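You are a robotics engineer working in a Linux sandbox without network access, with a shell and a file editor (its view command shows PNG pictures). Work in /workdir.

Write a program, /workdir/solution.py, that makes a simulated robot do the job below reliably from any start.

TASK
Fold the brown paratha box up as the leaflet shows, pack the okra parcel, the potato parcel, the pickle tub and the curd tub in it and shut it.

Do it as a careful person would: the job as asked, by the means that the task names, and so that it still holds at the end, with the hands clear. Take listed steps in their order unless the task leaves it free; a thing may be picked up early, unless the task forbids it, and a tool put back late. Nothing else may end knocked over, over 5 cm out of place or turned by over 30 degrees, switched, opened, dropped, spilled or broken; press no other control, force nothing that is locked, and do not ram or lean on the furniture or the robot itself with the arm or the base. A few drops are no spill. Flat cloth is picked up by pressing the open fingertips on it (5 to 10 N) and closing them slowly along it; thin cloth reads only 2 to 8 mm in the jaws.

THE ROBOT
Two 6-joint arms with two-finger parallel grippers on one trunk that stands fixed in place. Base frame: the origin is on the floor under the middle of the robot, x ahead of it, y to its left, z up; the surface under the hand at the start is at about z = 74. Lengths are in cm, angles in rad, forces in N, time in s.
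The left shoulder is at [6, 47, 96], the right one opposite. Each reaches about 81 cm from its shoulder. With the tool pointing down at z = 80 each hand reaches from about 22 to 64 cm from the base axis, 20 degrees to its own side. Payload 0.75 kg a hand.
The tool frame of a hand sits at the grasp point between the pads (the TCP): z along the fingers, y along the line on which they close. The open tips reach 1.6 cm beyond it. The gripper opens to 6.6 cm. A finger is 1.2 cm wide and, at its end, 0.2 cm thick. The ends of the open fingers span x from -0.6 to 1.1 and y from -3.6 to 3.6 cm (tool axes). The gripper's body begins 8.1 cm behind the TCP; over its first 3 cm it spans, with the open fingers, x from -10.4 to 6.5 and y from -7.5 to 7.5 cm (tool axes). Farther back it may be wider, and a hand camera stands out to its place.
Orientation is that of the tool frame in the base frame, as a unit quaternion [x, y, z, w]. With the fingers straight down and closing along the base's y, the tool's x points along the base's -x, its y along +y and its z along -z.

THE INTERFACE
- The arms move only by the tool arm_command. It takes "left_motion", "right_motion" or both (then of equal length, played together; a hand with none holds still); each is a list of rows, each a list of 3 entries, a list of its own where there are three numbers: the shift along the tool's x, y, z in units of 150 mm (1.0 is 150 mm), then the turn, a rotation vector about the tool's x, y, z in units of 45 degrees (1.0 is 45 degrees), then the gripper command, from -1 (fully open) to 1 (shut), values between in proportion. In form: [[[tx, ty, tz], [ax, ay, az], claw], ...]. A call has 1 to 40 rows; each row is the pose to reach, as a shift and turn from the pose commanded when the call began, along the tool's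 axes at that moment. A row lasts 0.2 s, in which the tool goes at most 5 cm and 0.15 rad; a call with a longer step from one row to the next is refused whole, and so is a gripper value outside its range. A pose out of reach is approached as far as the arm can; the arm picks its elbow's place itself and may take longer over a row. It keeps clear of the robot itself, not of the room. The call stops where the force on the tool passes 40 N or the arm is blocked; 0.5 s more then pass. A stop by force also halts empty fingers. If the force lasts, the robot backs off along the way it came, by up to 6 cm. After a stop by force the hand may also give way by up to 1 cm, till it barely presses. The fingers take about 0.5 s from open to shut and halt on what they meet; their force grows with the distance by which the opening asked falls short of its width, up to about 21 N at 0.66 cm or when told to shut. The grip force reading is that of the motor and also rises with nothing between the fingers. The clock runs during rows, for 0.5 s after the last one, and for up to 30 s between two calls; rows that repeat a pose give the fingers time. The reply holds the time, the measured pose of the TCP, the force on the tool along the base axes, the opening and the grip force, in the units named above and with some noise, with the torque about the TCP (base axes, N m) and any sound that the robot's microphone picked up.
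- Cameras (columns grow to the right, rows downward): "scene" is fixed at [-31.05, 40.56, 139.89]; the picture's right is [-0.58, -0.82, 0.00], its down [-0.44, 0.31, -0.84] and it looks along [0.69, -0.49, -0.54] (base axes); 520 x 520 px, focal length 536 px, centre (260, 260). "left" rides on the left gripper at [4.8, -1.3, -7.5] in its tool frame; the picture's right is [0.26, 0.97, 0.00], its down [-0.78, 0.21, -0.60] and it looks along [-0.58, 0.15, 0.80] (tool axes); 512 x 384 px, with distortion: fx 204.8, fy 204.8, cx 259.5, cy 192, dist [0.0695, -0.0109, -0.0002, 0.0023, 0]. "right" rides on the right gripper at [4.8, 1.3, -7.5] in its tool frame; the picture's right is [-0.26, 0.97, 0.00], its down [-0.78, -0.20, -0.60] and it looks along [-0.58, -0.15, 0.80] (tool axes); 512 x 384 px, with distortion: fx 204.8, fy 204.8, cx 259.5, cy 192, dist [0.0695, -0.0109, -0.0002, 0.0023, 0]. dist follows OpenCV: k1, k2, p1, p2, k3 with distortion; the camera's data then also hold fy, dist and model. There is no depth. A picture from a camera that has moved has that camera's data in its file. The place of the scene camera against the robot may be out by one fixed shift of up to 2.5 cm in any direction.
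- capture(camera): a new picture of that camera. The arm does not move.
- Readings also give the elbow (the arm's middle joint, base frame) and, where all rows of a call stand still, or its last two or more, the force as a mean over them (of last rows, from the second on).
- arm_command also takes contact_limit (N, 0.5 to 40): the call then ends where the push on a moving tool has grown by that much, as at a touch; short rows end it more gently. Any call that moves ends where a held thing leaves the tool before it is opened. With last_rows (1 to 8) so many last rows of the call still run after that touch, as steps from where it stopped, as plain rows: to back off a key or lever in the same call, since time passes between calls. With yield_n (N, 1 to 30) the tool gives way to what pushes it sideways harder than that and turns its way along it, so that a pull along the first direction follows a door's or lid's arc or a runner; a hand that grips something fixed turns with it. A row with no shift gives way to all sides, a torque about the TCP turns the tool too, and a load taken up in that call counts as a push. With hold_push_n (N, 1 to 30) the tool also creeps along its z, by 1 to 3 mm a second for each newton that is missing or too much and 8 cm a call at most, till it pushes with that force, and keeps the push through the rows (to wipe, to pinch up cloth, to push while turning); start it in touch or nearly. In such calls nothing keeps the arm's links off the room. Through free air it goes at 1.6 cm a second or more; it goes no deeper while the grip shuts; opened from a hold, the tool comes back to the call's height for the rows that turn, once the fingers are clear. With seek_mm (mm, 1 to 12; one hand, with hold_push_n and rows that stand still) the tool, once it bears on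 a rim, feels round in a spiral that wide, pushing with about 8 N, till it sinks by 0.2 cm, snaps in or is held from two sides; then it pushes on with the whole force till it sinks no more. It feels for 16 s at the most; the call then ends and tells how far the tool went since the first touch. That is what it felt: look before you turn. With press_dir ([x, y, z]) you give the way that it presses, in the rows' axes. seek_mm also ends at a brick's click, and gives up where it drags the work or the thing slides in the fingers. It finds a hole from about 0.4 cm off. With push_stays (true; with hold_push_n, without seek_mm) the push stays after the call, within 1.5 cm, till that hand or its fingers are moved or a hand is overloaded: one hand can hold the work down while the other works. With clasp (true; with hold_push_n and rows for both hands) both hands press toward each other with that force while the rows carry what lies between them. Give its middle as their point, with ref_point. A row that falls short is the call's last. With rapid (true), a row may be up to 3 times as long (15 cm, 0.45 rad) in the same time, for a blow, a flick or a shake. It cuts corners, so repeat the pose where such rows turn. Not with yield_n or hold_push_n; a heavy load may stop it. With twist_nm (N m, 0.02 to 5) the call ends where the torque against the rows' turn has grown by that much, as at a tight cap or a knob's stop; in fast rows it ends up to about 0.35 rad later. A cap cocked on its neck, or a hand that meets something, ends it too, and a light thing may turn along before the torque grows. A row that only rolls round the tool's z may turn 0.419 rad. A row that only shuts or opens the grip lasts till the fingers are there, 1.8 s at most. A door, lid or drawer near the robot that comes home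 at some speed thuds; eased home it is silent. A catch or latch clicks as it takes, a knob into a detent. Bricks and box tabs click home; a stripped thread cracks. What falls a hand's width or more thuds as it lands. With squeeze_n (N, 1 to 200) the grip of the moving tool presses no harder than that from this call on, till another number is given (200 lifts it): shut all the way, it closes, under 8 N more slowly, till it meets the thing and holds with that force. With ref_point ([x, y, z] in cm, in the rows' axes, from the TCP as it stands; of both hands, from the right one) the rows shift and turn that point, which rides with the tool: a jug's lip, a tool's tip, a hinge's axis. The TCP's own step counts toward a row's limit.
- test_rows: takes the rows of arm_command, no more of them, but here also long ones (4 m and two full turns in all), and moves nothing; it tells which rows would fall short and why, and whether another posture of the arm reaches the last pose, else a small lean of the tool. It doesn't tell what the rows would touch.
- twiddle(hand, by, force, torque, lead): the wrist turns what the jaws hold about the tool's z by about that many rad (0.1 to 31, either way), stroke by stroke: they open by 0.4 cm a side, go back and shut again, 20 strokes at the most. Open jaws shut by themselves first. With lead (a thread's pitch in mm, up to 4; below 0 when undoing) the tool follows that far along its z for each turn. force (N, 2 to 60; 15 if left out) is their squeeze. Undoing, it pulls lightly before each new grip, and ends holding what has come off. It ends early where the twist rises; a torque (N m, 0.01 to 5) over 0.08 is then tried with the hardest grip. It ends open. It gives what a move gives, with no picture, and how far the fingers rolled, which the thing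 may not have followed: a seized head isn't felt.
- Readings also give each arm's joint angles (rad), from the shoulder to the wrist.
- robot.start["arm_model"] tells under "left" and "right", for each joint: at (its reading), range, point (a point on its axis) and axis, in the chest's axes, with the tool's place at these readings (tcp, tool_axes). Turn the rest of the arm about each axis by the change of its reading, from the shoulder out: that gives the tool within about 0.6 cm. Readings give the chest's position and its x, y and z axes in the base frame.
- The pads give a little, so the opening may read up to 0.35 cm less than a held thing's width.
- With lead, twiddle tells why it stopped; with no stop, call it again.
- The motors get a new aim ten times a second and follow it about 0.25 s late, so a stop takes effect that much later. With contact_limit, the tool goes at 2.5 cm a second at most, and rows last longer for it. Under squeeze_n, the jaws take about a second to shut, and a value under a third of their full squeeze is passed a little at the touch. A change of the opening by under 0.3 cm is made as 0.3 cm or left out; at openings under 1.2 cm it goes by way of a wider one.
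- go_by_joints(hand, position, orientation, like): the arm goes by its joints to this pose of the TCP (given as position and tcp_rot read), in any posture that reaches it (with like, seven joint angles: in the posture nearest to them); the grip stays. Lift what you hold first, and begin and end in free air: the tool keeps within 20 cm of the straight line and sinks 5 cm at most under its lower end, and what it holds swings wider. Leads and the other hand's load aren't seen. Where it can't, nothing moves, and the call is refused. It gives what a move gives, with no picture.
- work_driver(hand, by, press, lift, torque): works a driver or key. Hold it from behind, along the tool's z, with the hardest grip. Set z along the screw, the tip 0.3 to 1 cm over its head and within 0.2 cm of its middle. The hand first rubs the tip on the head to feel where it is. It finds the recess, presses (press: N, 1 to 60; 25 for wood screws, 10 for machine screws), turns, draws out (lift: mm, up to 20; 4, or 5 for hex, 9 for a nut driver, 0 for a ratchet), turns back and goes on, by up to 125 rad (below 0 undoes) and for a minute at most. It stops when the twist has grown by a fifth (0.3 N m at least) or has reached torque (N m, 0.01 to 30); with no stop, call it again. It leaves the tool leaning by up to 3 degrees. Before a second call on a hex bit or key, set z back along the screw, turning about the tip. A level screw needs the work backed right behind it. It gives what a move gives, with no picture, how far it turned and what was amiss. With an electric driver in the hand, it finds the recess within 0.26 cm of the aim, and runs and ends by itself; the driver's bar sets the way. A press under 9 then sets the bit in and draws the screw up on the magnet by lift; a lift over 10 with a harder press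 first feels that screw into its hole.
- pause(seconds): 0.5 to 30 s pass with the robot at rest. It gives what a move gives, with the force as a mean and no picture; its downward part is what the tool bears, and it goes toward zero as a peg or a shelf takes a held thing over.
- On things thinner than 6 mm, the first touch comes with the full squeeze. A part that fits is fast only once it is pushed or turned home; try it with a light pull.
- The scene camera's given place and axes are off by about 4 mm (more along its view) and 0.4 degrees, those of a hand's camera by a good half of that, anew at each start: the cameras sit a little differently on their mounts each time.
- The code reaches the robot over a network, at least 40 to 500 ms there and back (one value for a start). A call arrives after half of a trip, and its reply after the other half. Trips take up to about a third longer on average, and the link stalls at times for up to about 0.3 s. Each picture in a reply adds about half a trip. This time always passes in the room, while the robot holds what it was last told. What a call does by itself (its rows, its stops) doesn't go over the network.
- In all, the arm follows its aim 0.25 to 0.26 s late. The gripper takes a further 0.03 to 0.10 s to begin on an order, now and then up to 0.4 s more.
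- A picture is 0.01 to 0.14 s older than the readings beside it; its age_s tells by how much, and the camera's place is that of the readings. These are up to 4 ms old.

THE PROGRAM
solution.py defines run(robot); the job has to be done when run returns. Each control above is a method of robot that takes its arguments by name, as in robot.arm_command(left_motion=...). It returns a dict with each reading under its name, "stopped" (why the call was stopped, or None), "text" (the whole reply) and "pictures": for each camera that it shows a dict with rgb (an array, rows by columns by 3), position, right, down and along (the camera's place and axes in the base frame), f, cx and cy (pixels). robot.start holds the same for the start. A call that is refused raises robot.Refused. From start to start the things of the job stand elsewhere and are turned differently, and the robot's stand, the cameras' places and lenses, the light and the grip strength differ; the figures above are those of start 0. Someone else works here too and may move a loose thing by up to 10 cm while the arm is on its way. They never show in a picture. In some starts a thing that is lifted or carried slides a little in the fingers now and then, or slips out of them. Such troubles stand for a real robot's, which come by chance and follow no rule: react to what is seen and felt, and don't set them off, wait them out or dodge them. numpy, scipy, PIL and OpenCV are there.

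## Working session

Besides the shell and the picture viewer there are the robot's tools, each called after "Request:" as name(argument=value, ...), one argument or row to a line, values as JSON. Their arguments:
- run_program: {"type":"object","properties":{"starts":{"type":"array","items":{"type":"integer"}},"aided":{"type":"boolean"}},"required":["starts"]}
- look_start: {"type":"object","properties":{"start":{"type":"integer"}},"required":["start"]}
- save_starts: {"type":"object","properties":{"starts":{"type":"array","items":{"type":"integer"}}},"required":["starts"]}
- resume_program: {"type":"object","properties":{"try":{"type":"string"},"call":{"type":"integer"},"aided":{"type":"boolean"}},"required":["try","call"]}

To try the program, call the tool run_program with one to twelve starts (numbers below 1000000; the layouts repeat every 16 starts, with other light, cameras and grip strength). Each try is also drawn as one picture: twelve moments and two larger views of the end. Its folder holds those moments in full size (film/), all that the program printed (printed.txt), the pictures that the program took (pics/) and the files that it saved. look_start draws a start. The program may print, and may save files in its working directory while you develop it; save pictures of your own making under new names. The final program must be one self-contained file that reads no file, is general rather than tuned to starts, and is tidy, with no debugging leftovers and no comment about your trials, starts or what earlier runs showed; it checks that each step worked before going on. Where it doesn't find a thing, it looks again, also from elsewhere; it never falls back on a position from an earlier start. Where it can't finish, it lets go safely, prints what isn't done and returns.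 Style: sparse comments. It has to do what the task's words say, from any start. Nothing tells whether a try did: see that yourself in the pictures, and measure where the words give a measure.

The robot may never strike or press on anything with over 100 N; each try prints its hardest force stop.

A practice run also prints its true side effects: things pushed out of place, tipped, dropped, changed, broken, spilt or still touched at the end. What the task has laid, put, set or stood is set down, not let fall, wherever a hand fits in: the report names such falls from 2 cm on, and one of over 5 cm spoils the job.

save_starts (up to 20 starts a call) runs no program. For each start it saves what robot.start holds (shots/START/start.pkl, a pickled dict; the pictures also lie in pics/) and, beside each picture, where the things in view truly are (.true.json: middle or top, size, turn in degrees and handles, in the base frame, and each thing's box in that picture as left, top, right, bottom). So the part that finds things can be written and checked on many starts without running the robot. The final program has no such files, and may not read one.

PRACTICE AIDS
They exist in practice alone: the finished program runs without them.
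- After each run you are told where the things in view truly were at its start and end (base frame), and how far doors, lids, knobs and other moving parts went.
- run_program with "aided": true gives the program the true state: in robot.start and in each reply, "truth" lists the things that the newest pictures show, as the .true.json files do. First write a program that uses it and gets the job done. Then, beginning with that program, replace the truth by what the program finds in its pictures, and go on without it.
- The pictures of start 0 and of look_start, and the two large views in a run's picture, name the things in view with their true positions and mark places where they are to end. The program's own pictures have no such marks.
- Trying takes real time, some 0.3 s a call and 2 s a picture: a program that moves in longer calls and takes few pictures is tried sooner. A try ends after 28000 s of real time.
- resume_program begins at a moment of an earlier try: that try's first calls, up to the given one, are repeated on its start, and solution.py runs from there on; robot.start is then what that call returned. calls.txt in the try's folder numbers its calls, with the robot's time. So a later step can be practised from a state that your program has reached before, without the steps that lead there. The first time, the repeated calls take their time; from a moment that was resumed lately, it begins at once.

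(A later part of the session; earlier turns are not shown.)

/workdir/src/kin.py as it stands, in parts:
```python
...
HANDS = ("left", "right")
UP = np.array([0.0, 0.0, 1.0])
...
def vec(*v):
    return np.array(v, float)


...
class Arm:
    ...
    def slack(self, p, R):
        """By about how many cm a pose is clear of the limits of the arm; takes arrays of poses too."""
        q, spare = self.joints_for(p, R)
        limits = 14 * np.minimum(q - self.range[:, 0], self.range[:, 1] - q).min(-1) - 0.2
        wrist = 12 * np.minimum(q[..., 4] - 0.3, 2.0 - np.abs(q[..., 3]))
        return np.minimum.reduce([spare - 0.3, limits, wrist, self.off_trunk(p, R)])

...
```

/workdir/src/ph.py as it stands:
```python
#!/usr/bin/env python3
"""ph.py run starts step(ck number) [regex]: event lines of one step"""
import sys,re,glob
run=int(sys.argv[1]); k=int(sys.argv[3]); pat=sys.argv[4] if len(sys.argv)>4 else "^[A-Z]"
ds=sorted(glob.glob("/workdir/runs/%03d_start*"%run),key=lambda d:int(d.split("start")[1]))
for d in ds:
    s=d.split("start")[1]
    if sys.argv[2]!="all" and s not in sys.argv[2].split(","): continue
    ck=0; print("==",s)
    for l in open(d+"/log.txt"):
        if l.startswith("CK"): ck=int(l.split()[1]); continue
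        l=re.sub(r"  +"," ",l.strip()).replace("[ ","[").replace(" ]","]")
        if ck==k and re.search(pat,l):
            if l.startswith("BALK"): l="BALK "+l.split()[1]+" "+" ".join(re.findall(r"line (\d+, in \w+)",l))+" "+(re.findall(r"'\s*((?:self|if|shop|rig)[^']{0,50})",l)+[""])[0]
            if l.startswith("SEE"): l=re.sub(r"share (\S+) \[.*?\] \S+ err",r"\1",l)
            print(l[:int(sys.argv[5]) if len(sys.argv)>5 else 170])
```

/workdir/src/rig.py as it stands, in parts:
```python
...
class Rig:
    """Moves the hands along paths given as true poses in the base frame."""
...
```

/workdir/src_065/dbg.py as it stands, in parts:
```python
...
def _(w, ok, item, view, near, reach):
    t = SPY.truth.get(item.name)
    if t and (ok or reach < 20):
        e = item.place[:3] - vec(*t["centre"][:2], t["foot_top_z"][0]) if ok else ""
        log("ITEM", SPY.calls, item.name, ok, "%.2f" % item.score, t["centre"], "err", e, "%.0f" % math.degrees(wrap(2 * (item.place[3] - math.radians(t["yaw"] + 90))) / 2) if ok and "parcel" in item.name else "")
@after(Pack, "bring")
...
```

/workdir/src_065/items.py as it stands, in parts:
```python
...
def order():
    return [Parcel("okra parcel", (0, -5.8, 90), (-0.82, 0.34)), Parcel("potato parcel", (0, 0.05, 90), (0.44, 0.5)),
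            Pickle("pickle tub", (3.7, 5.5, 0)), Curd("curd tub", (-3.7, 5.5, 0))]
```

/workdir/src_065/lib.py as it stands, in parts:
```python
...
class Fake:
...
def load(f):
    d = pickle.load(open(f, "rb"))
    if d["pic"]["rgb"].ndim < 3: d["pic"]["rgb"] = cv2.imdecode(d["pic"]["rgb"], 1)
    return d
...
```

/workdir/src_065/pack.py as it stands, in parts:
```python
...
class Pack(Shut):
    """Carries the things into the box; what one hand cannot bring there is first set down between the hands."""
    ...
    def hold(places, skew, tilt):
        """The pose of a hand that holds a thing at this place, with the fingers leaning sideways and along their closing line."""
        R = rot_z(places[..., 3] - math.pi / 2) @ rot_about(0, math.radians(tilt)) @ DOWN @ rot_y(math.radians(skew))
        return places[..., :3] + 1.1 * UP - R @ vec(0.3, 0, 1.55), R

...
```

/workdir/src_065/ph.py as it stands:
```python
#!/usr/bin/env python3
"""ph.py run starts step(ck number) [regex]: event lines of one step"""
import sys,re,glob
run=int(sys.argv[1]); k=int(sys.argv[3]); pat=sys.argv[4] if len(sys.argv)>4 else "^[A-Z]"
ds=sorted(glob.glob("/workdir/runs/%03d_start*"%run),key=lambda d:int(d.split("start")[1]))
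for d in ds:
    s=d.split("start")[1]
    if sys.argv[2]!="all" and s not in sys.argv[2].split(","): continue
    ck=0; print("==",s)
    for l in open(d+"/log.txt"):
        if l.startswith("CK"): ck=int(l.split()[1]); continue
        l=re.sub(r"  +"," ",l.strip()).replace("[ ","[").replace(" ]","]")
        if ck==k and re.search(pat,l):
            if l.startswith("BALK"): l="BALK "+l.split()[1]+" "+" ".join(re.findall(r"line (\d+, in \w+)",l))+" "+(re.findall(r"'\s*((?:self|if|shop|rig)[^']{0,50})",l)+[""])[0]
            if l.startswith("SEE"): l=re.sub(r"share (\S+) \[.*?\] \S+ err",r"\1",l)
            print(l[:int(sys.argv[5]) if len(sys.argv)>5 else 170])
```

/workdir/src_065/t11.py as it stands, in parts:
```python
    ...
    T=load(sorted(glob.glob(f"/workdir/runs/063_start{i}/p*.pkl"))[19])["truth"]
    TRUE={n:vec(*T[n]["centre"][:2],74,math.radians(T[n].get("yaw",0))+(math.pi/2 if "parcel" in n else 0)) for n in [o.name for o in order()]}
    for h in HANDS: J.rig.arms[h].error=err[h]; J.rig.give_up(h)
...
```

```bash
cd /workdir/src; ./lg.py 65 3 284 304 ls,rs,lfe,rfe,lbe,rbe | cut -c1-190; ./lg.py 65 6 260 270 ls,rs,lfe,rfe,lbe,rbe | cut -c1-190;  ./lg.py 65 10 896 903 x | cut -c1-200; ./lg.py 65 4 814 820 x | cut -c1-220
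```

```text
284 r3 -9.6,-9.7,5.9 e0.0,-0.1,0.1 F-1,1,-3 g6.52/0  | 39.4,-31.8 -14 lbe=70 lfe=73 ls=75 rbe=-7 rfe=75 rs=66
285 r3 -9.3,-9.5,11.5 e0.1,-0.1,0.4 F-1,0,-3 g6.52/0  | 39.4,-31.8 -14 lbe=70 lfe=73 ls=75 rbe=-7 rfe=75 rs=67
PLAN 285 turn in the right back ear here (0, 1) slack 0.9 room 0.7
286 r2 -9.1,-10.1,16.2 e0.1,-0.3,0.4 F0,0,-3 g6.52/0  | 39.4,-31.8 -14 lbe=70 lfe=73 ls=75 rbe=-7 rfe=75 rs=67
SEE 287 r share 0.91 [ 39.76 -32.38] -15 err [ 0.36 -0.58] -1.1 ls=88/75 rs=84/67 rbe=-3/-7
288 r5 -11.4,-10.0,5.0 e-0.5,-0.4,2.2 F2,-0,-3 g6.52/0 STOP5:force | 41.2,-32.6 -16 1 lbe=69 lfe=72 ls=76 rbe=-6 rfe=75 rs=52
BALK 288 [' File "solution.py", line 1185, in do', ' self.go(*(pose((2.7, 1.8), height, (-1.9, -2.9))[1] for height in (7, 1.0)), squeeze_n=200)', ' ~
289 r3 -11.1,-10.3,5.0 e-0.0,-0.0,0.0 F0,1,-4 g6.52/0  | 41.1,-32.5 -17 1 lbe=69 ls=76 rbe=-8 rfe=75 rs=58
290 r4 -10.9,-10.2,11.5 e-0.1,-0.1,0.4 F-1,1,-3 g6.52/0  | 41.0,-32.4 -17 1 lbe=69 lfe=71 ls=77 rbe=-8 rfe=75 rs=60
PLAN 290 turn in the right back ear here (0, 1) slack 0.9 room 0.5
291 r2 -10.2,-10.4,16.1 e-0.1,-0.2,0.3 F1,-0,-3 g6.52/0  | 40.9,-32.3 -17 1 lbe=69 lfe=71 ls=77 rbe=-8 rfe=75 rs=60
SEE 292 r share 0.95 [ 40.98 -32.75] -18 err [ 0.08 -0.45] -0.9 ls=88/77 rs=84/61 rbe=-2/-8
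293 r5 -10.3,-9.8,5.1 e-0.5,-0.0,2.3 F-1,2,-3 g6.52/0 STOP5:force | 41.2,-32.2 -17 1 lbe=69 lfe=71 ls=77 rbe=-6 rfe=75 rs=50
BALK 293 [' File "solution.py", line 1185, in do', ' self.go(*(pose((2.7, 1.8), height, (-1.9, -2.9))[1] for height in (7, 1.0)), squeeze_n=200)', ' ~
294 r3 -9.7,-10.1,5.2 e0.0,-0.0,0.1 F1,1,-4 g6.52/0  | 40.8,-32.0 -18 1 lbe=69 ls=77 rbe=-7 rfe=75 rs=52
295 r3 -8.9,-10.2,11.4 e0.1,-0.0,0.3 F0,-0,-3 g6.52/0  | 40.6,-31.8 -19 1 lbe=69 lfe=70 ls=78 rbe=-7 rfe=74 rs=58
PLAN 295 turn in the right back ear here (0, 1) slack 1.2 room -1.5 -> [ 40. -30.5 -8.02] (0, 0, 1)
296 r20 2.6,-0.6,17.9 e-0.3,-0.1,0.4 F-2,-2,-1 g6.52/0  | 40.1,-31.4 -21 1 lbe=69 lfe=70 ls=78 rbe=-8 rfe=74 rs=63 MOVED leaflet [66.4, -32.8, 87.3] y-86 t0
SEE 297 r share 0.83 [ 40.38 -32.13] -21 err [ 0.28 -0.73] 0.1 ls=84/78 rs=84/63 rbe=-2/-8
298 r6 10.4,-0.4,3.1 e-0.1,-0.1,0.1 F-1,-1,2 g4.96/0  | 40.0,-31.3 -21 1 lbe=69 lfe=70 ls=78 rfe=74 rs=63
299 r1 9.8,-0.3,2.9 e-0.1,-0.0,-0.2 F2,2,-1 g0.08/32  | 40.3,-31.4 -21 lbe=69 lfe=70 ls=90 rfe=74 rs=64 MOVED leaflet [66.6, -32.8, 87.3] y-85 t0
300 r3 9.9,-0.3,2.9 e-0.2,-0.0,-0.2 F3,2,-1 g0.08/33  | 40.2,-31.3 -21 lbe=69 lfe=70 ls=90 rfe=74 rs=64
301 r4 9.7,-0.3,3.2 e0.2,-0.6,0.1 F-2,-3,0 g0.11/33  | 40.2,-29.8 -12 1 lbe=69 lfe=70 ls=89 rfe=74 rs=64 MOVED leaflet [65.0, -28.2, 87.3] y-82 t0
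302 r1 9.6,-0.3,3.1 e0.3,0.2,0.0 F-2,-2,3 g0.08/33  | 40.4,-29.6 -8 1 lbe=69 lfe=70 ls=90 rfe=74 rs=64 MOVED leaflet [64.3, -26.8, 87.3] y-80 t0
303 r1 9.8,-0.4,2.9 e-0.1,0.2,-0.1 F4,2,-0 g0.08/33  | 39.8,-29.7 -7 lbe=69 lfe=70 ls=90 rfe=74 rs=64 MOVED leaflet [63.7, -26.6, 87.3] y-80 t0
304 r1 9.7,-0.3,2.8 e-0.2,0.2,-0.2 F5,4,1 g0.08/33  | 39.8,-29.7 -7 lbe=69 lfe=70 ls=90 rfe=74 rs=64
260 r1 10.0,-9.2,2.8 e-0.0,-0.0,-0.0 F-3,-4,1 g6.52/0  | 40.0,-13.8 -23 ls=75 rbe=-10 rs=72
261 r4 9.3,-10.0,1.6 e-0.2,-0.2,-0.3 F0,0,4 g6.52/0  | 39.9,-13.7 -23 lbe=6 ls=78 rbe=-10 rs=72
262 r2 9.3,-10.0,1.5 e-0.2,-0.2,-0.4 F2,1,17 g6.52/0  | 39.9,-13.7 -23 lbe=6 ls=78 rbe=-10 rs=72
263 r6 8.5,-10.3,1.6 e-0.2,-0.1,-0.4 F5,4,14 g6.19/0  | 39.9,-13.7 -23 lbe=16 ls=92 rbe=-10 rs=72
264 r6 7.4,-10.0,1.6 e-0.4,-0.2,-0.3 F1,2,12 g5.35/1  | 39.9,-13.9 -23 lbe=48 ls=88 rbe=-10 rs=72
265 r6 7.0,-9.2,1.5 e-0.4,-0.3,-0.4 F-5,-8,25 g3.98/0  | 39.8,-14.0 -24 lbe=79 ls=81 rbe=-10 rs=72
266 r6 6.9,-8.3,1.4 e-0.4,-0.3,-0.4 F-3,-3,22 g2.16/0  | 39.7,-14.1 -24 lbe=108 ls=75 rbe=-10 rs=72
267 r12 7.1,-7.7,1.4 e-0.3,-0.3,-0.3 F-0,-2,26 g0.67/11  | 40.9,-13.8 -30 1 lbe=132 ls=73 rbe=-9 rs=76 MOVED leaflet [65.2, -18.5, 87.3] y-100 t0
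268 r23 6.6,-7.8,1.5 e-1.7,2.0,-0.5 F-2,-3,5 g1.62/0 STOP2:force | 41.1,-13.8 -30 lbe=122 ls=73 rbe=-9 rs=76
269 r17 6.9,-11.2,9.4 e-0.1,-0.3,-0.4 F-0,0,-4 g6.1/0  | 41.9,-13.6 -26 lbe=70 ls=68 rbe=-10 rs=76 MOVED leaflet [65.4, -18.5, 87.3] y-101 t0
270 r7 8.6,-10.0,15.3 e-0.0,-0.2,-0.5 F-0,1,-2 g6.5/0  | 41.9,-13.6 -26 lbe=70 ls=68 rbe=-10 rs=76
896 r1 8.3,40.7,3.5 e0.2,0.1,0.7 F3,6,7 g6.11/1  | 33.6,-32.3 4 
897 r1 8.3,40.7,3.5 e0.2,0.2,0.7 F-4,-9,11 g6.05/0  | 33.6,-32.3 4 
898 r1 8.3,40.7,3.4 e0.3,0.2,0.7 F-2,-4,15 g6.05/0  | 33.6,-32.3 4 
899 r3 8.0,40.1,1.7 e-0.1,-0.5,-1.0 F2,2,8 g0.0/22  | 33.6,-32.3 4 MOVED potato parcel [43.7, 14.8, 75.6] y-104 t0 MOVED pickle tub [54.0, 13.8, 75.8] y-103 t0 MOVED curd tub [52.3, 6.8, 75.8] y-104 t
900 r3 8.0,40.1,1.7 e-0.1,-0.5,-1.0 F3,2,8 g0.0/22  | 33.6,-32.3 4 
BRING 900 potato parcel False 0.0
BRING 900 potato parcel False 0.0
901 r3 8.0,40.2,1.8 e-0.1,-0.3,-0.9 F-1,0,0 g1.09/0  | 33.6,-32.3 4 MOVED order tray [45.8, 11.9, 74.6] y-103 t0
902 r3 7.7,39.9,8.3 e-0.4,-0.6,-2.5 F1,1,-3 g6.11/0  | 33.6,-32.3 4 MOVED potato parcel [43.1, 13.9, 75.6] y-102 t0 MOVED pickle tub [53.4, 13.1, 75.8] y-101 t0 MOVED curd tub [52.0, 6.1, 75.8] y-101 
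903 r26 -5.9,-18.6,26.6 e-0.9,0.8,-1.4 F5,-1,1 g6.5/0  | 33.6,-32.3 4 
814 l1 28.7,45.6,3.8 e0.3,-0.1,0.8 F1,-1,22 g6.12/0  | 37.7,-31.7 5 
815 l3 28.5,45.8,3.0 e0.1,0.1,0.1 F-1,1,17 g4.68/6  | 37.7,-31.7 5 MOVED potato parcel [57.3, 20.1, 75.6] y153 t0
816 l3 28.5,45.8,3.0 e0.1,0.1,0.0 F-1,0,18 g4.68/7  | 37.7,-31.7 5 
817 l12 20.1,41.7,3.9 e21.2,6.1,-2.6 F-4,4,0 g3.1/0 STOP5:held | 37.7,-31.7 5 MOVED okra parcel [57.9, 17.8, 75.6] y159 t0 MOVED potato parcel [50.8, 15.2, 75.6] y158 t0 MOVED pickle tub [56.2, 5.5, 75.8] y157 t0 MOVED c
BRING 817 okra parcel False 3.1
BRING 817 okra parcel False 3.1
818 l3 20.2,41.7,4.0 e0.0,-0.1,0.1 F2,-1,-0 g4.1/0  | 37.7,-31.7 5 MOVED okra parcel [58.5, 17.6, 75.6] y162 t0
819 l3 19.8,42.0,11.3 e-0.4,0.2,-0.6 F1,-1,-2 g6.16/0  | 37.7,-31.7 5 MOVED okra parcel [58.0, 17.9, 75.6] y162 t0 MOVED potato parcel [50.1, 15.5, 75.6] y158 t0 MOVED pickle tub [55.6, 5.8, 75.8] y157 t0 MOVED curd tub 
820 l18 10.6,47.8,23.8 e0.0,0.1,-0.2 F5,-4,1 g6.55/0  | 37.7,-31.7 5 
```

```bash
cd /workdir/src; ./ph.py 65 10,4,5 9 '^(ITEM|ROUTE|BRING|BALK|FAIL|PLAN)' 150
```

```text
== 4
PLAN 754 pack the box here (0,) slack 1.4 room 6.1 -> [37. -32. 4.01] (0, 0, 1)
ITEM 774 okra parcel True 0.73 [64.6, 16.1, 75.6] err [-0.7 -0.65 0.] 89
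ITEM 774 potato parcel True 0.74 [58.6, 19.3, 75.6] err [-0.4 -0.65 0.] -89
ITEM 774 pickle tub True 0.64 [58.8, 5.1, 75.8] err [-0.8 -0.25 0.]
ITEM 774 curd tub True 0.82 [52.6, 8.5, 75.8] err [-0.5 -0.35 0.]
ROUTE 774 okra parcel left (0, 20) [63.9 15.45 74.4 330.02] [34. 4. 74. 0.]
ITEM 776 okra parcel True 0.92 [64.6, 16.1, 75.6] err [-0.35 -0.65 0.] 89
BRING 786 okra parcel False 2.41
BRING 786 okra parcel False 2.41
ITEM 790 okra parcel True 0.77 [63.8, 16.5, 75.6] err [-0.42 -0.7 0.] -90
ITEM 790 potato parcel True 0.84 [58.1, 19.6, 75.6] err [-0.37 -0.65 0.] 89
ITEM 790 pickle tub True 0.85 [58.8, 5.2, 75.8] err [-0.47 -0.5 0.]
ITEM 790 curd tub True 0.81 [52.6, 8.6, 75.8] err [-0.32 -0.55 0.]
ROUTE 790 okra parcel left (0, 20) [63.38 15.8 74.4 332.02] [34. 4. 74. 0.]
ITEM 792 okra parcel True 0.93 [63.8, 16.5, 75.6] err [-0.27 -0.7 0.] -90
BRING 803 okra parcel False 2.16
BRING 803 okra parcel False 2.16
ITEM 807 okra parcel True 0.78 [62.9, 17.0, 75.6] err [-0.43 -0.65 0.] -90
ITEM 807 potato parcel True 0.85 [57.5, 20.0, 75.6] err [-0.38 -0.65 0.] 89
ITEM 807 pickle tub True 0.81 [58.8, 5.2, 75.8] err [-0.58 -0.45 0.]
ITEM 807 curd tub True 0.81 [52.6, 8.6, 75.8] err [-0.38 -0.5 0.]
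ROUTE 807 okra parcel left (0, 20) [62.47 16.35 74.4 332.02] [34. 4. 74. 0.]
ITEM 809 okra parcel True 0.93 [62.9, 17.0, 75.6] err [-0.28 -0.65 0.] -90
BRING 817 okra parcel False 3.1
BRING 817 okra parcel False 3.1
ITEM 821 okra parcel True 0.81 [58.0, 17.9, 75.6] err [-0.37 -0.63 0.] 89
ITEM 821 potato parcel True 0.89 [50.1, 15.5, 75.6] err [-0.17 -0.48 -0.4] 89
ITEM 821 pickle tub True 0.85 [55.6, 5.8, 75.8] err [-0.47 -0.48 0.]
ITEM 821 curd tub True 0.80 [48.2, 6.9, 75.8] err [-0.17 -0.63 -0.4]
ROUTE 821 okra parcel left (12, 0) [57.63 17.27 74.4 161.01] [34. 4. 74. 0.]
ITEM 823 okra parcel True 0.90 [58.0, 17.9, 75.6] err [-0.22 -0.63 0.] 89
BRING 831 okra parcel True 4.39
ITEM 834 okra parcel True 0.91 [34.4, 4.3, 75.2] err [-0.4 -0.4 0.] -89
ROUTE 834 okra parcel right (0, 0) [34. 3.9 74. 182.01] [37.36 -37.87 74.2 93.58]
ITEM 837 okra parcel True 0.91 [34.4, 4.3, 75.2] err [-0.5 -0.4 0.] -89
BRING 849 okra parcel True 4.39
ITEM 852 okra parcel True 0.91 [38.0, -37.4, 75.4] err [-0.74 -0.47 0.] 89
ROUTE 852 potato parcel left (0, 0) [49.93 15.02 74. 337.02] [34. 0. 74. 0.]
ITEM 855 potato parcel True 0.93 [50.1, 15.5, 75.6] err [-0.32 -0.58 -0.4] -90
BRING 866 potato parcel True 4.39
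ITEM 869 potato parcel True 0.92 [34.4, 0.5, 75.2] err [-0.4 -0.35 0.] 89
ROUTE 869 potato parcel right (0, 0) [34. 0.15 74. 178.01] [36.99 -32.03 74.2 93.58]
ITEM 872 potato parcel True 0.91 [34.4, 0.5, 75.2] err [-0.4 -0.35 0.] 87
BRING 882 potato parcel True 4.39
ITEM 885 potato parcel True 0.91 [37.6, -31.5, 75.4] err [-0.61 -0.43 0.] 89
ROUTE 885 pickle tub left (24, 0) [55.13 5.32 74.4 276.02] [34. 4. 74. 90.01]
ITEM 888 pickle tub True 0.87 [55.1, 6.1, 75.8] err [-0.37 -0.53 0.]
BRING 898 pickle tub True 4.72
ITEM 901 pickle tub True 0.91 [34.2, 4.4, 75.4] err [-0.3 -0.4 0.]
ROUTE 901 pickle tub right (0, 0) [33.9 4. 74. 150.01] [40.34 -26.36 74.2 153.58]
ITEM 904 pickle tub True 0.90 [34.2, 4.4, 75.4] err [-0.4 -0.4 0.]
BRING 916 pickle tub True 4.68
ITEM 919 pickle tub True 0.92 [41.2, -25.4, 75.6] err [-0.61 -0.46 0.]
ROUTE 919 curd tub right (24, 0) [48.03 6.27 74. 336.02] [32.96 -26.82 74.2 153.58]
ITEM 921 curd tub True 0.61 [47.6, 7.1, 75.8] err [-0.57 -0.33 -0.4]
BRING 935 curd tub True 4.9
ITEM 938 curd tub True 0.66 [34.0, -26.3, 75.6] err [-0.69 -0.27 0.]
== 5
PLAN 815 pack the box here (0,) slack 0.2 room 2.5 -> [35. -32. -4.01] (0, 0, 1)
ITEM 831 okra parcel True 0.81 [58.0, 9.8, 75.6] err [0. -0.05 0.] -89
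ITEM 831 potato parcel True 0.81 [53.0, 14.4, 75.6] err [0. -0.05 0.] 89
ITEM 831 curd tub True 0.84 [44.5, 5.5, 75.8] err [0.1 0. 0.]
ROUTE 831 okra parcel left (0, 20) [58. 9.75 74.4 317.02] [34. 4. 74. 0.]
ITEM 833 okra parcel True 0.92 [58.0, 9.8, 75.6] err [-0.1 -0.05 0.] -89
BRING 843 okra parcel False 2.24
BRING 843 okra parcel False 2.24
ITEM 847 okra parcel True 0.81 [57.3, 10.4, 75.6] err [-0.08 -0.02 0.] -90
ITEM 847 potato parcel True 0.86 [52.3, 15.1, 75.6] err [0.02 -0.17 0.] -89
ITEM 847 pickle tub True 0.88 [49.8, 0.6, 75.8] err [0.02 0.08 0.]
ITEM 847 curd tub True 0.79 [44.5, 5.5, 75.8] err [0.07 -0.07 0.]
ROUTE 847 okra parcel left (12, 10) [57.22 10.38 74.4 317.02] [34. 4. 74. 0.]
ITEM 849 okra parcel True 0.92 [57.3, 10.4, 75.6] err [0.02 -0.12 0.] -90
BRING 858 okra parcel True 4.39
ITEM 861 okra parcel True 0.91 [34.3, 3.5, 75.2] err [-0.05 0. 0.] -88
ROUTE 861 okra parcel right (0, 0) [34.25 3.5 74. 182.01] [34.63 -37.7 74.2 86.08]
ITEM 864 okra parcel True 0.89 [34.3, 3.5, 75.2] err [-0.05 -0.1 0.] 88
BRING 877 okra parcel True 4.39
ITEM 880 okra parcel True 0.92 [34.9, -37.5, 75.4] err [0.13 -0.05 0.] -90
ROUTE 880 potato parcel left (0, 0) [52.32 14.93 74.4 137.01] [34. 0. 74. 0.]
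ITEM 883 potato parcel True 0.90 [52.3, 15.1, 75.6] err [0.02 -0.07 0.] -89
BRING 895 potato parcel True 4.39
ITEM 898 potato parcel True 0.90 [34.1, -0.4, 75.2] err [0. 0.05 0.] 88
ROUTE 898 potato parcel right (0, 0) [34.1 -0.35 74. 178.01] [35.03 -31.86 74.2 86.08]
ITEM 901 potato parcel True 0.88 [34.1, -0.4, 75.2] err [0. -0.1 0.] 88
BRING 913 potato parcel True 4.39
ITEM 916 potato parcel True 0.90 [35.1, -32.0, 75.4] err [0.18 -0.01 0.] 89
ROUTE 916 pickle tub right (24, 0) [49.82 0.68 74.4 347.03] [39.1 -26.68 74.2 146.08]
ITEM 918 pickle tub True 0.86 [49.8, 0.6, 75.8] err [0.02 -0.07 0.]
BRING 929 pickle tub True 4.92
ITEM 932 pickle tub True 0.91 [39.1, -26.6, 75.6] err [0.1 -0.08 0.]
ROUTE 932 curd tub right (24, 0) [44.57 5.43 74.4 285.02] [31.71 -26.17 74.2 146.08]
ITEM 934 curd tub False 0.25 [44.5, 5.5, 75.8] err
ITEM 937 curd tub True 0.84 [44.5, 5.5, 75.8] err [0.07 -0.17 0.]
ROUTE 937 curd tub right (24, 0) [44.57 5.33 74.4 287.02] [31.71 -26.17 74.2 146.08]
ITEM 940 curd tub False 0.31 [44.5, 5.5, 75.8] err
ITEM 943 curd tub True 0.83 [44.5, 5.5, 75.8] err [-0.03 -0.07 0.]
ROUTE 943 curd tub right (24, 0) [44.47 5.43 74.4 287.02] [31.71 -26.17 74.2 146.08]
ITEM 946 curd tub False 0.32 [44.5, 5.5, 75.8] err
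ITEM 949 curd tub True 0.84 [44.5, 5.5, 75.8] err [-0.03 -0.07 0.]
ROUTE 949 curd tub right (24, 0) [44.47 5.43 74.4 287.02] [31.71 -26.17 74.2 146.08]
ITEM 952 curd tub False 0.31 [44.5, 5.5, 75.8] err
ITEM 955 curd tub True 0.83 [44.5, 5.5, 75.8] err [0.17 -0.17 0.]
ROUTE 955 curd tub right (24, 0) [44.67 5.33 74.4 287.02] [31.71 -26.17 74.2 146.08]
ITEM 958 curd tub False 0.32 [44.5, 5.5, 75.8] err
ITEM 961 curd tub True 0.83 [44.5, 5.5, 75.8] err [0.07 -0.17 0.]
ROUTE 961 curd tub right (24, 0) [44.57 5.33 74.4 287.02] [31.71 -26.17 74.2 146.08]
ITEM 964 curd tub False 0.33 [44.5, 5.5, 75.8] err
ITEM 967 curd tub True 0.82 [44.5, 5.5, 75.8] err [0.07 -0.17 0.]
ROUTE 967 curd tub right (24, 0) [44.57 5.33 74.4 287.02] [31.71 -26.17 74.2 146.08]
ITEM 970 curd tub False 0.28 [44.5, 5.5, 75.8] err
ITEM 973 curd tub True 0.84 [44.5, 5.5, 75.8] err [-0.03 -0.07 0.]
ROUTE 973 curd tub right (24, 0) [44.47 5.43 74.4 287.02] [31.71 -26.17 74.2 146.08]
ITEM 976 curd tub False 0.30 [44.5, 5.5, 75.8] err
ITEM 979 curd tub True 0.84 [44.5, 5.5, 75.8] err [0.17 -0.17 0.]
ROUTE 979 curd tub right (24, 0) [44.67 5.33 74.4 287.02] [31.71 -26.17 74.2 146.08]
ITEM 982 curd tub False 0.27 [44.5, 5.5, 75.8] err
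ITEM 985 curd tub True 0.83 [44.5, 5.5, 75.8] err [0.07 -0.17 0.]
FAIL 985 pack Trouble('could not pack the curd tub')
BALK 985 998, in carry_out 1744, in do 
== 10
PLAN 758 pack the box here (0,) slack 2.0 room 5.3 -> [34. -32. 4.01] (0, 0, 1)
ITEM 777 okra parcel True 0.88 [41.5, 15.9, 75.6] err [0.65 -0.25 0.] 89
ITEM 777 potato parcel True 0.88 [40.1, 9.2, 75.6] err [0.75 -0.3 0.] -90
ITEM 777 pickle tub True 0.75 [53.6, 13.6, 75.8] err [0.9 -0.1 0.]
ROUTE 777 okra parcel left (0, 0) [42.15 15.65 74.4 77.01] [28. 0. 74. 0.]
ITEM 779 okra parcel True 0.92 [41.5, 15.9, 75.6] err [0.65 -0.25 0.] 89
BRING 786 okra parcel True 4.38
ITEM 789 okra parcel True 0.91 [27.3, 0.1, 75.2] err [0.7 -0.1 0.] -88
ROUTE 789 okra parcel right (0, 0) [28. 0. 74. 182.01] [34.49 -37.8 74.2 93.42]
ITEM 792 okra parcel True 0.91 [27.3, 0.1, 75.2] err [0.45 0.3 0.] 88
BRING 803 okra parcel True 4.38
ITEM 806 okra parcel True 0.92 [34.3, -38.2, 75.4] err [0.44 0.4 0.] 89
ROUTE 806 potato parcel right (0, 20) [40.85 8.9 74.4 80.01] [34.14 -31.96 74.2 93.42]
ITEM 808 potato parcel True 0.93 [40.1, 9.2, 75.6] err [0.5 0.35 0.] 89
BRING 817 potato parcel False 3.26
BRING 817 potato parcel False 3.26
ITEM 822 potato parcel True 0.86 [39.9, 9.1, 75.6] err [0.71 -0.22 0.] -90
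ITEM 822 pickle tub True 0.74 [53.6, 13.6, 75.8] err [1.01 -0.02 0.]
ROUTE 822 potato parcel right (0, 20) [40.61 8.88 74.4 79.01] [34.14 -31.96 74.2 93.42]
ITEM 825 potato parcel True 0.93 [39.9, 9.1, 75.6] err [0.46 0.28 0.] -90
BRING 832 potato parcel False 2.82
BRING 832 potato parcel False 2.82
ITEM 837 potato parcel True 0.86 [39.8, 9.3, 75.6] err [0.77 -0.25 0.] -90
ITEM 837 pickle tub True 0.72 [53.6, 13.6, 75.8] err [0.97 -0.05 0.]
ROUTE 837 potato parcel right (0, 20) [40.57 9.05 74.4 79.01] [34.14 -31.96 74.2 93.42]
ITEM 840 potato parcel True 0.94 [39.8, 9.3, 75.6] err [0.52 0.35 0.] -90
BRING 848 potato parcel False 3.42
BRING 848 potato parcel False 3.42
ITEM 853 potato parcel True 0.86 [39.7, 9.2, 75.6] err [0.71 -0.2 0.] -90
ITEM 853 pickle tub True 0.73 [53.6, 13.6, 75.8] err [1.01 0. 0.]
ROUTE 853 potato parcel right (0, 20) [40.41 9. 74.4 79.01] [34.14 -31.96 74.2 93.42]
ITEM 856 potato parcel True 0.92 [39.7, 9.2, 75.6] err [0.46 0.4 0.] -90
BRING 865 potato parcel False 3.26
BRING 865 potato parcel False 3.26
ITEM 870 potato parcel True 0.86 [39.5, 8.8, 75.6] err [0.7 -0.16 0.] -90
ITEM 870 pickle tub True 0.72 [53.6, 13.6, 75.8] err [0.95 -0.06 0.]
ROUTE 870 potato parcel right (0, 20) [40.2 8.64 74.4 79.01] [34.14 -31.96 74.2 93.42]
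ITEM 873 potato parcel True 0.91 [39.5, 8.8, 75.6] err [0.3 0.24 0.] -90
BRING 882 potato parcel False 3.39
BRING 882 potato parcel False 3.39
ITEM 887 potato parcel True 0.87 [39.2, 8.3, 75.6] err [0.8 -0.19 0.] -89
ITEM 887 pickle tub True 0.71 [53.6, 13.6, 75.8] err [1.15 0.01 0.]
ROUTE 887 potato parcel right (24, -10) [40. 8.11 74.4 259.02] [34.14 -31.96 74.2 93.42]
ITEM 890 potato parcel True 0.92 [40.7, 10.1, 75.6] err [-0.95 -1.34 0.] -89
BRING 900 potato parcel False 0.0
BRING 900 potato parcel False 0.0
ITEM 905 potato parcel True 0.81 [43.1, 13.9, 75.6] err [0.87 -0.19 0.] -89
ITEM 905 pickle tub True 0.71 [53.4, 13.1, 75.8] err [1.07 -0.04 0.]
ROUTE 905 potato parcel left (0, 0) [43.97 13.71 74.4 79.01] [28. 0. 74. 0.]
ITEM 907 potato parcel True 0.92 [43.1, 13.9, 75.6] err [0.62 -0.34 0.] 89
BRING 920 potato parcel True 4.38
ITEM 923 potato parcel True 0.91 [27.4, 0.0, 75.2] err [0.7 0. 0.] -89
ROUTE 923 potato parcel right (0, 0) [28.1 0. 74. 182.01] [34.14 -31.96 74.2 93.42]
ITEM 926 potato parcel True 0.91 [27.4, 0.0, 75.2] err [0.35 0.4 0.] -89
BRING 939 potato parcel True 4.38
ITEM 942 potato parcel True 0.94 [33.5, -32.2, 75.4] err [0.49 0.39 0.] -89
ROUTE 942 pickle tub left (-12, 0) [54.47 13.06 74.4 409.03] [34. 0. 74. 30.]
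ITEM 945 pickle tub True 0.92 [53.4, 13.1, 75.8] err [0.42 -0.19 0.]
BRING 952 pickle tub True 4.7
ITEM 955 pickle tub True 0.94 [33.9, 0.2, 75.4] err [0.45 -0.05 0.]
ROUTE 955 pickle tub right (0, 0) [34.35 0.15 74. 150.01] [37.51 -26.3 74.2 153.42]
ITEM 958 pickle tub True 0.90 [33.9, 0.2, 75.4] err [0.45 0.35 0.]
BRING 968 pickle tub True 4.7
ITEM 971 pickle tub True 0.91 [37.2, -26.5, 75.6] err [0.41 0.45 0.]
ITEM 980 curd tub True 0.81 [52.0, 6.1, 75.8] err [0.5 -0.35 0.]
ROUTE 980 curd tub left (-12, 0) [52.5 5.75 74.4 409.03] [34. 0. 74. 30.]
ITEM 982 curd tub True 0.72 [52.0, 6.1, 75.8] err [0.4 -0.1 0.]
BRING 992 curd tub True 4.74
ITEM 995 curd tub True 0.68 [33.9, 0.1, 75.4] err [0.45 0. 0.]
ROUTE 995 curd tub right (0, 0) [34.35 0.1 74. 148.01] [30.12 -26.74 74.2 153.42]
ITEM 998 curd tub True 0.64 [33.9, 0.1, 75.4] err [0.35 0.4 0.]
BRING 1010 curd tub True 4.77
ITEM 1013 curd tub True 0.63 [29.7, -27.3, 75.6] err [0.42 0.46 0.]
```

```bash
cd /workdir/src; cat > t16.py <<'EOF'
from lib import *
for i in range(16):
    T={}
    for f in glob.glob(f"/workdir/shots/{i}/pics/*.true.json"):
        J=json.load(open(f)); J=J if isinstance(J,list) else J.get("things",J)
        for t in J: T[t["name"]]=t
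    for f in sorted(glob.glob(f"/workdir/runs/06[35]_start{i}/p00*.pkl"))[:19][-1:]: T={**pickle.load(open(f,"rb"))["truth"],**T}
    rig=Rig(Fake(i)); out=[]
    for it in order():
        if it.name not in T: out.append("?"); continue
        t=T[it.name]; pl=vec(*t["centre"][:2],74.4,math.radians(t.get("yaw",0))+(math.pi/2 if "parcel" in it.name else 0))
        best=None
        for tilt in (0,5,10,13,16,20):
            c=[]
            for h in HANDS:
              for s in (0,12,-12,24,-24,36):
                for sg in (1,-1):
                  for tu in it.TURNS:
                    p,R=Pack.hold(pl+(0,0,0,tu),s,tilt*sg); c.append((min(rig.arms[h].slack(p,R),rig.arms[h].slack(p+7*UP,R)),h[0],s))
            if max(c)[0]>0.2: best=(tilt,)+min([k for k in c if k[0]>0.2],key=lambda k:abs(k[2]))[1:]; break
        out.append("%s %s %s"%(it.name[:3],[round(v) for v in pl[:2]],best))
    print(i,*out,sep=" | ")
print(T["order tray"],T["okra parcel"],T["curd tub"]); a=rig.arms["left"]; print(a.upper,a.fore,a.hand)
EOF
python3 t16.py
```

```text
0 | okr [44, 25] (0, 'l', 0) | pot [40, 20] (0, 'l', 0) | pic [54, 19] (0, 'l', 0) | cur [50, 13] (0, 'l', 0)
1 | okr [46, 9] (0, 'l', 0) | pot [41, 14] (0, 'l', 0) | pic [37, 0] (0, 'l', 0) | cur [32, 6] (0, 'l', 0)
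2 | okr [44, 1] (0, 'l', 0) | pot [43, 8] (0, 'l', 0) | pic [32, -1] (0, 'l', 0) | cur [31, 6] (0, 'l', 0)
3 | okr [37, 2] (0, 'l', 0) | pot [43, 4] (0, 'l', 0) | pic [32, 13] (0, 'l', 0) | cur [38, 16] (0, 'l', 0)
4 | okr [64, 14] (0, 'l', -24) | pot [58, 18] (0, 'l', -12) | pic [58, 4] (0, 'l', 24) | cur [51, 8] (0, 'l', 12)
5 | okr [58, 10] (0, 'l', 12) | pot [53, 14] (0, 'l', 0) | pic [50, 1] (0, 'l', 12) | cur [44, 6] (0, 'l', 0)
6 | okr [45, 31] (0, 'l', 0) | pot [40, 26] (0, 'l', 0) | pic [53, 22] (0, 'l', 0) | cur [48, 17] (0, 'l', 0)
7 | okr [49, 15] (0, 'l', 0) | pot [42, 15] (0, 'l', 0) | pic [49, 3] (0, 'l', 12) | cur [42, 3] (0, 'l', 0)
8 | okr [57, 21] (0, 'l', 0) | pot [51, 25] (0, 'l', 0) | pic [51, 10] (0, 'l', 0) | cur [45, 14] (0, 'l', 0)
9 | okr [51, 8] (0, 'l', 12) | pot [49, 14] (0, 'l', 0) | pic [40, 3] (0, 'l', 0) | cur [37, 10] (0, 'l', 0)
10 | okr [42, 16] (0, 'l', 0) | pot [40, 9] (0, 'l', 0) | pic [54, 14] (0, 'l', 0) | cur [52, 7] (0, 'l', 12)
11 | okr [47, 22] (0, 'l', 0) | pot [43, 27] (0, 'l', 0) | pic [36, 15] (0, 'l', 0) | cur [32, 22] (0, 'l', 0)
12 | okr [41, 20] (0, 'l', 0) | pot [42, 26] (0, 'l', 0) | pic [29, 21] (0, 'l', 0) | cur [29, 28] (0, 'l', 0)
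13 | okr [36, 14] (0, 'l', 0) | pot [43, 13] (0, 'l', 0) | pic [37, 26] (0, 'l', 0) | cur [45, 25] (0, 'l', 0)
14 | okr [41, 17] (0, 'l', 0) | pot [41, 10] (0, 'l', 0) | pic [53, 18] (0, 'l', 0) | cur [54, 11] (0, 'l', 12)
15 | okr [49, 16] (0, 'l', 0) | pot [48, 22] (0, 'l', 0) | pic [37, 14] (0, 'l', 0) | cur [36, 21] (0, 'l', 0)
{'name': 'order tray', 'centre': [44.0, 18.5, 74.6], 'size': [15.0, 25.0, 1.3], 'yaw': 97.0, 'tilt': 0, 'foot_top_z': [74.0, 75.3], 'box': [129, -5, 253, 170]} {'name': 'okra parcel', 'centre': [49.2, 15.7, 75.6], 'size': [4.4, 12.5, 2.4], 'yaw': 96.0, 'tilt': 0, 'foot_top_z': [74.4, 76.8], 'box': [161, 87, 198, 165]} {'name': 'curd tub', 'centre': [36.1, 21.1, 75.8], 'size': [5.0, 5.0, 2.8], 'yaw': 97.0, 'tilt': 0, 'foot_top_z': [74.4, 77.2], 'box': [202, 20, 241, 69]}
30.579648461027148 30.005709456701737 19.983105364282096
```

```bash
cd /workdir/src; sed -i 's/+(math.pi\/2 if "parcel" in it.name else 0)//' t16.py; sed -i 's/+(math.pi\/2 if "parcel" in n else 0)//' t11.py; sed -i 's/t\["yaw"\] + 90/t["yaw"]/' dbg.py; python3 t16.py | cut -d'|' -f1-3 | head -16
```

```text
0 | okr [44, 25] (0, 'l', 0) | pot [40, 20] (0, 'l', 0) 
1 | okr [46, 9] (0, 'l', 0) | pot [41, 14] (0, 'l', 0) 
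2 | okr [44, 1] (0, 'l', 0) | pot [43, 8] (0, 'l', 0) 
3 | okr [37, 2] (0, 'l', 0) | pot [43, 4] (0, 'l', 0) 
4 | okr [64, 14] (20, 'l', 0) | pot [58, 18] (0, 'l', 0) 
5 | okr [58, 10] (13, 'l', 0) | pot [53, 14] (0, 'l', 0) 
6 | okr [45, 31] (0, 'l', 0) | pot [40, 26] (0, 'l', 0) 
7 | okr [49, 15] (0, 'l', 0) | pot [42, 15] (0, 'l', 0) 
8 | okr [57, 21] (0, 'l', 0) | pot [51, 25] (0, 'l', 0) 
9 | okr [51, 8] (0, 'l', 12) | pot [49, 14] (0, 'l', 0) 
10 | okr [42, 16] (0, 'l', 0) | pot [40, 9] (0, 'l', 0) 
11 | okr [47, 22] (0, 'l', 0) | pot [43, 27] (0, 'l', 0) 
12 | okr [41, 20] (0, 'l', 0) | pot [42, 26] (0, 'l', 0) 
13 | okr [36, 14] (0, 'l', 0) | pot [43, 13] (0, 'l', 0) 
14 | okr [41, 17] (0, 'l', 0) | pot [41, 10] (0, 'l', 0) 
15 | okr [49, 16] (0, 'l', 0) | pot [48, 22] (0, 'l', 0) 
```

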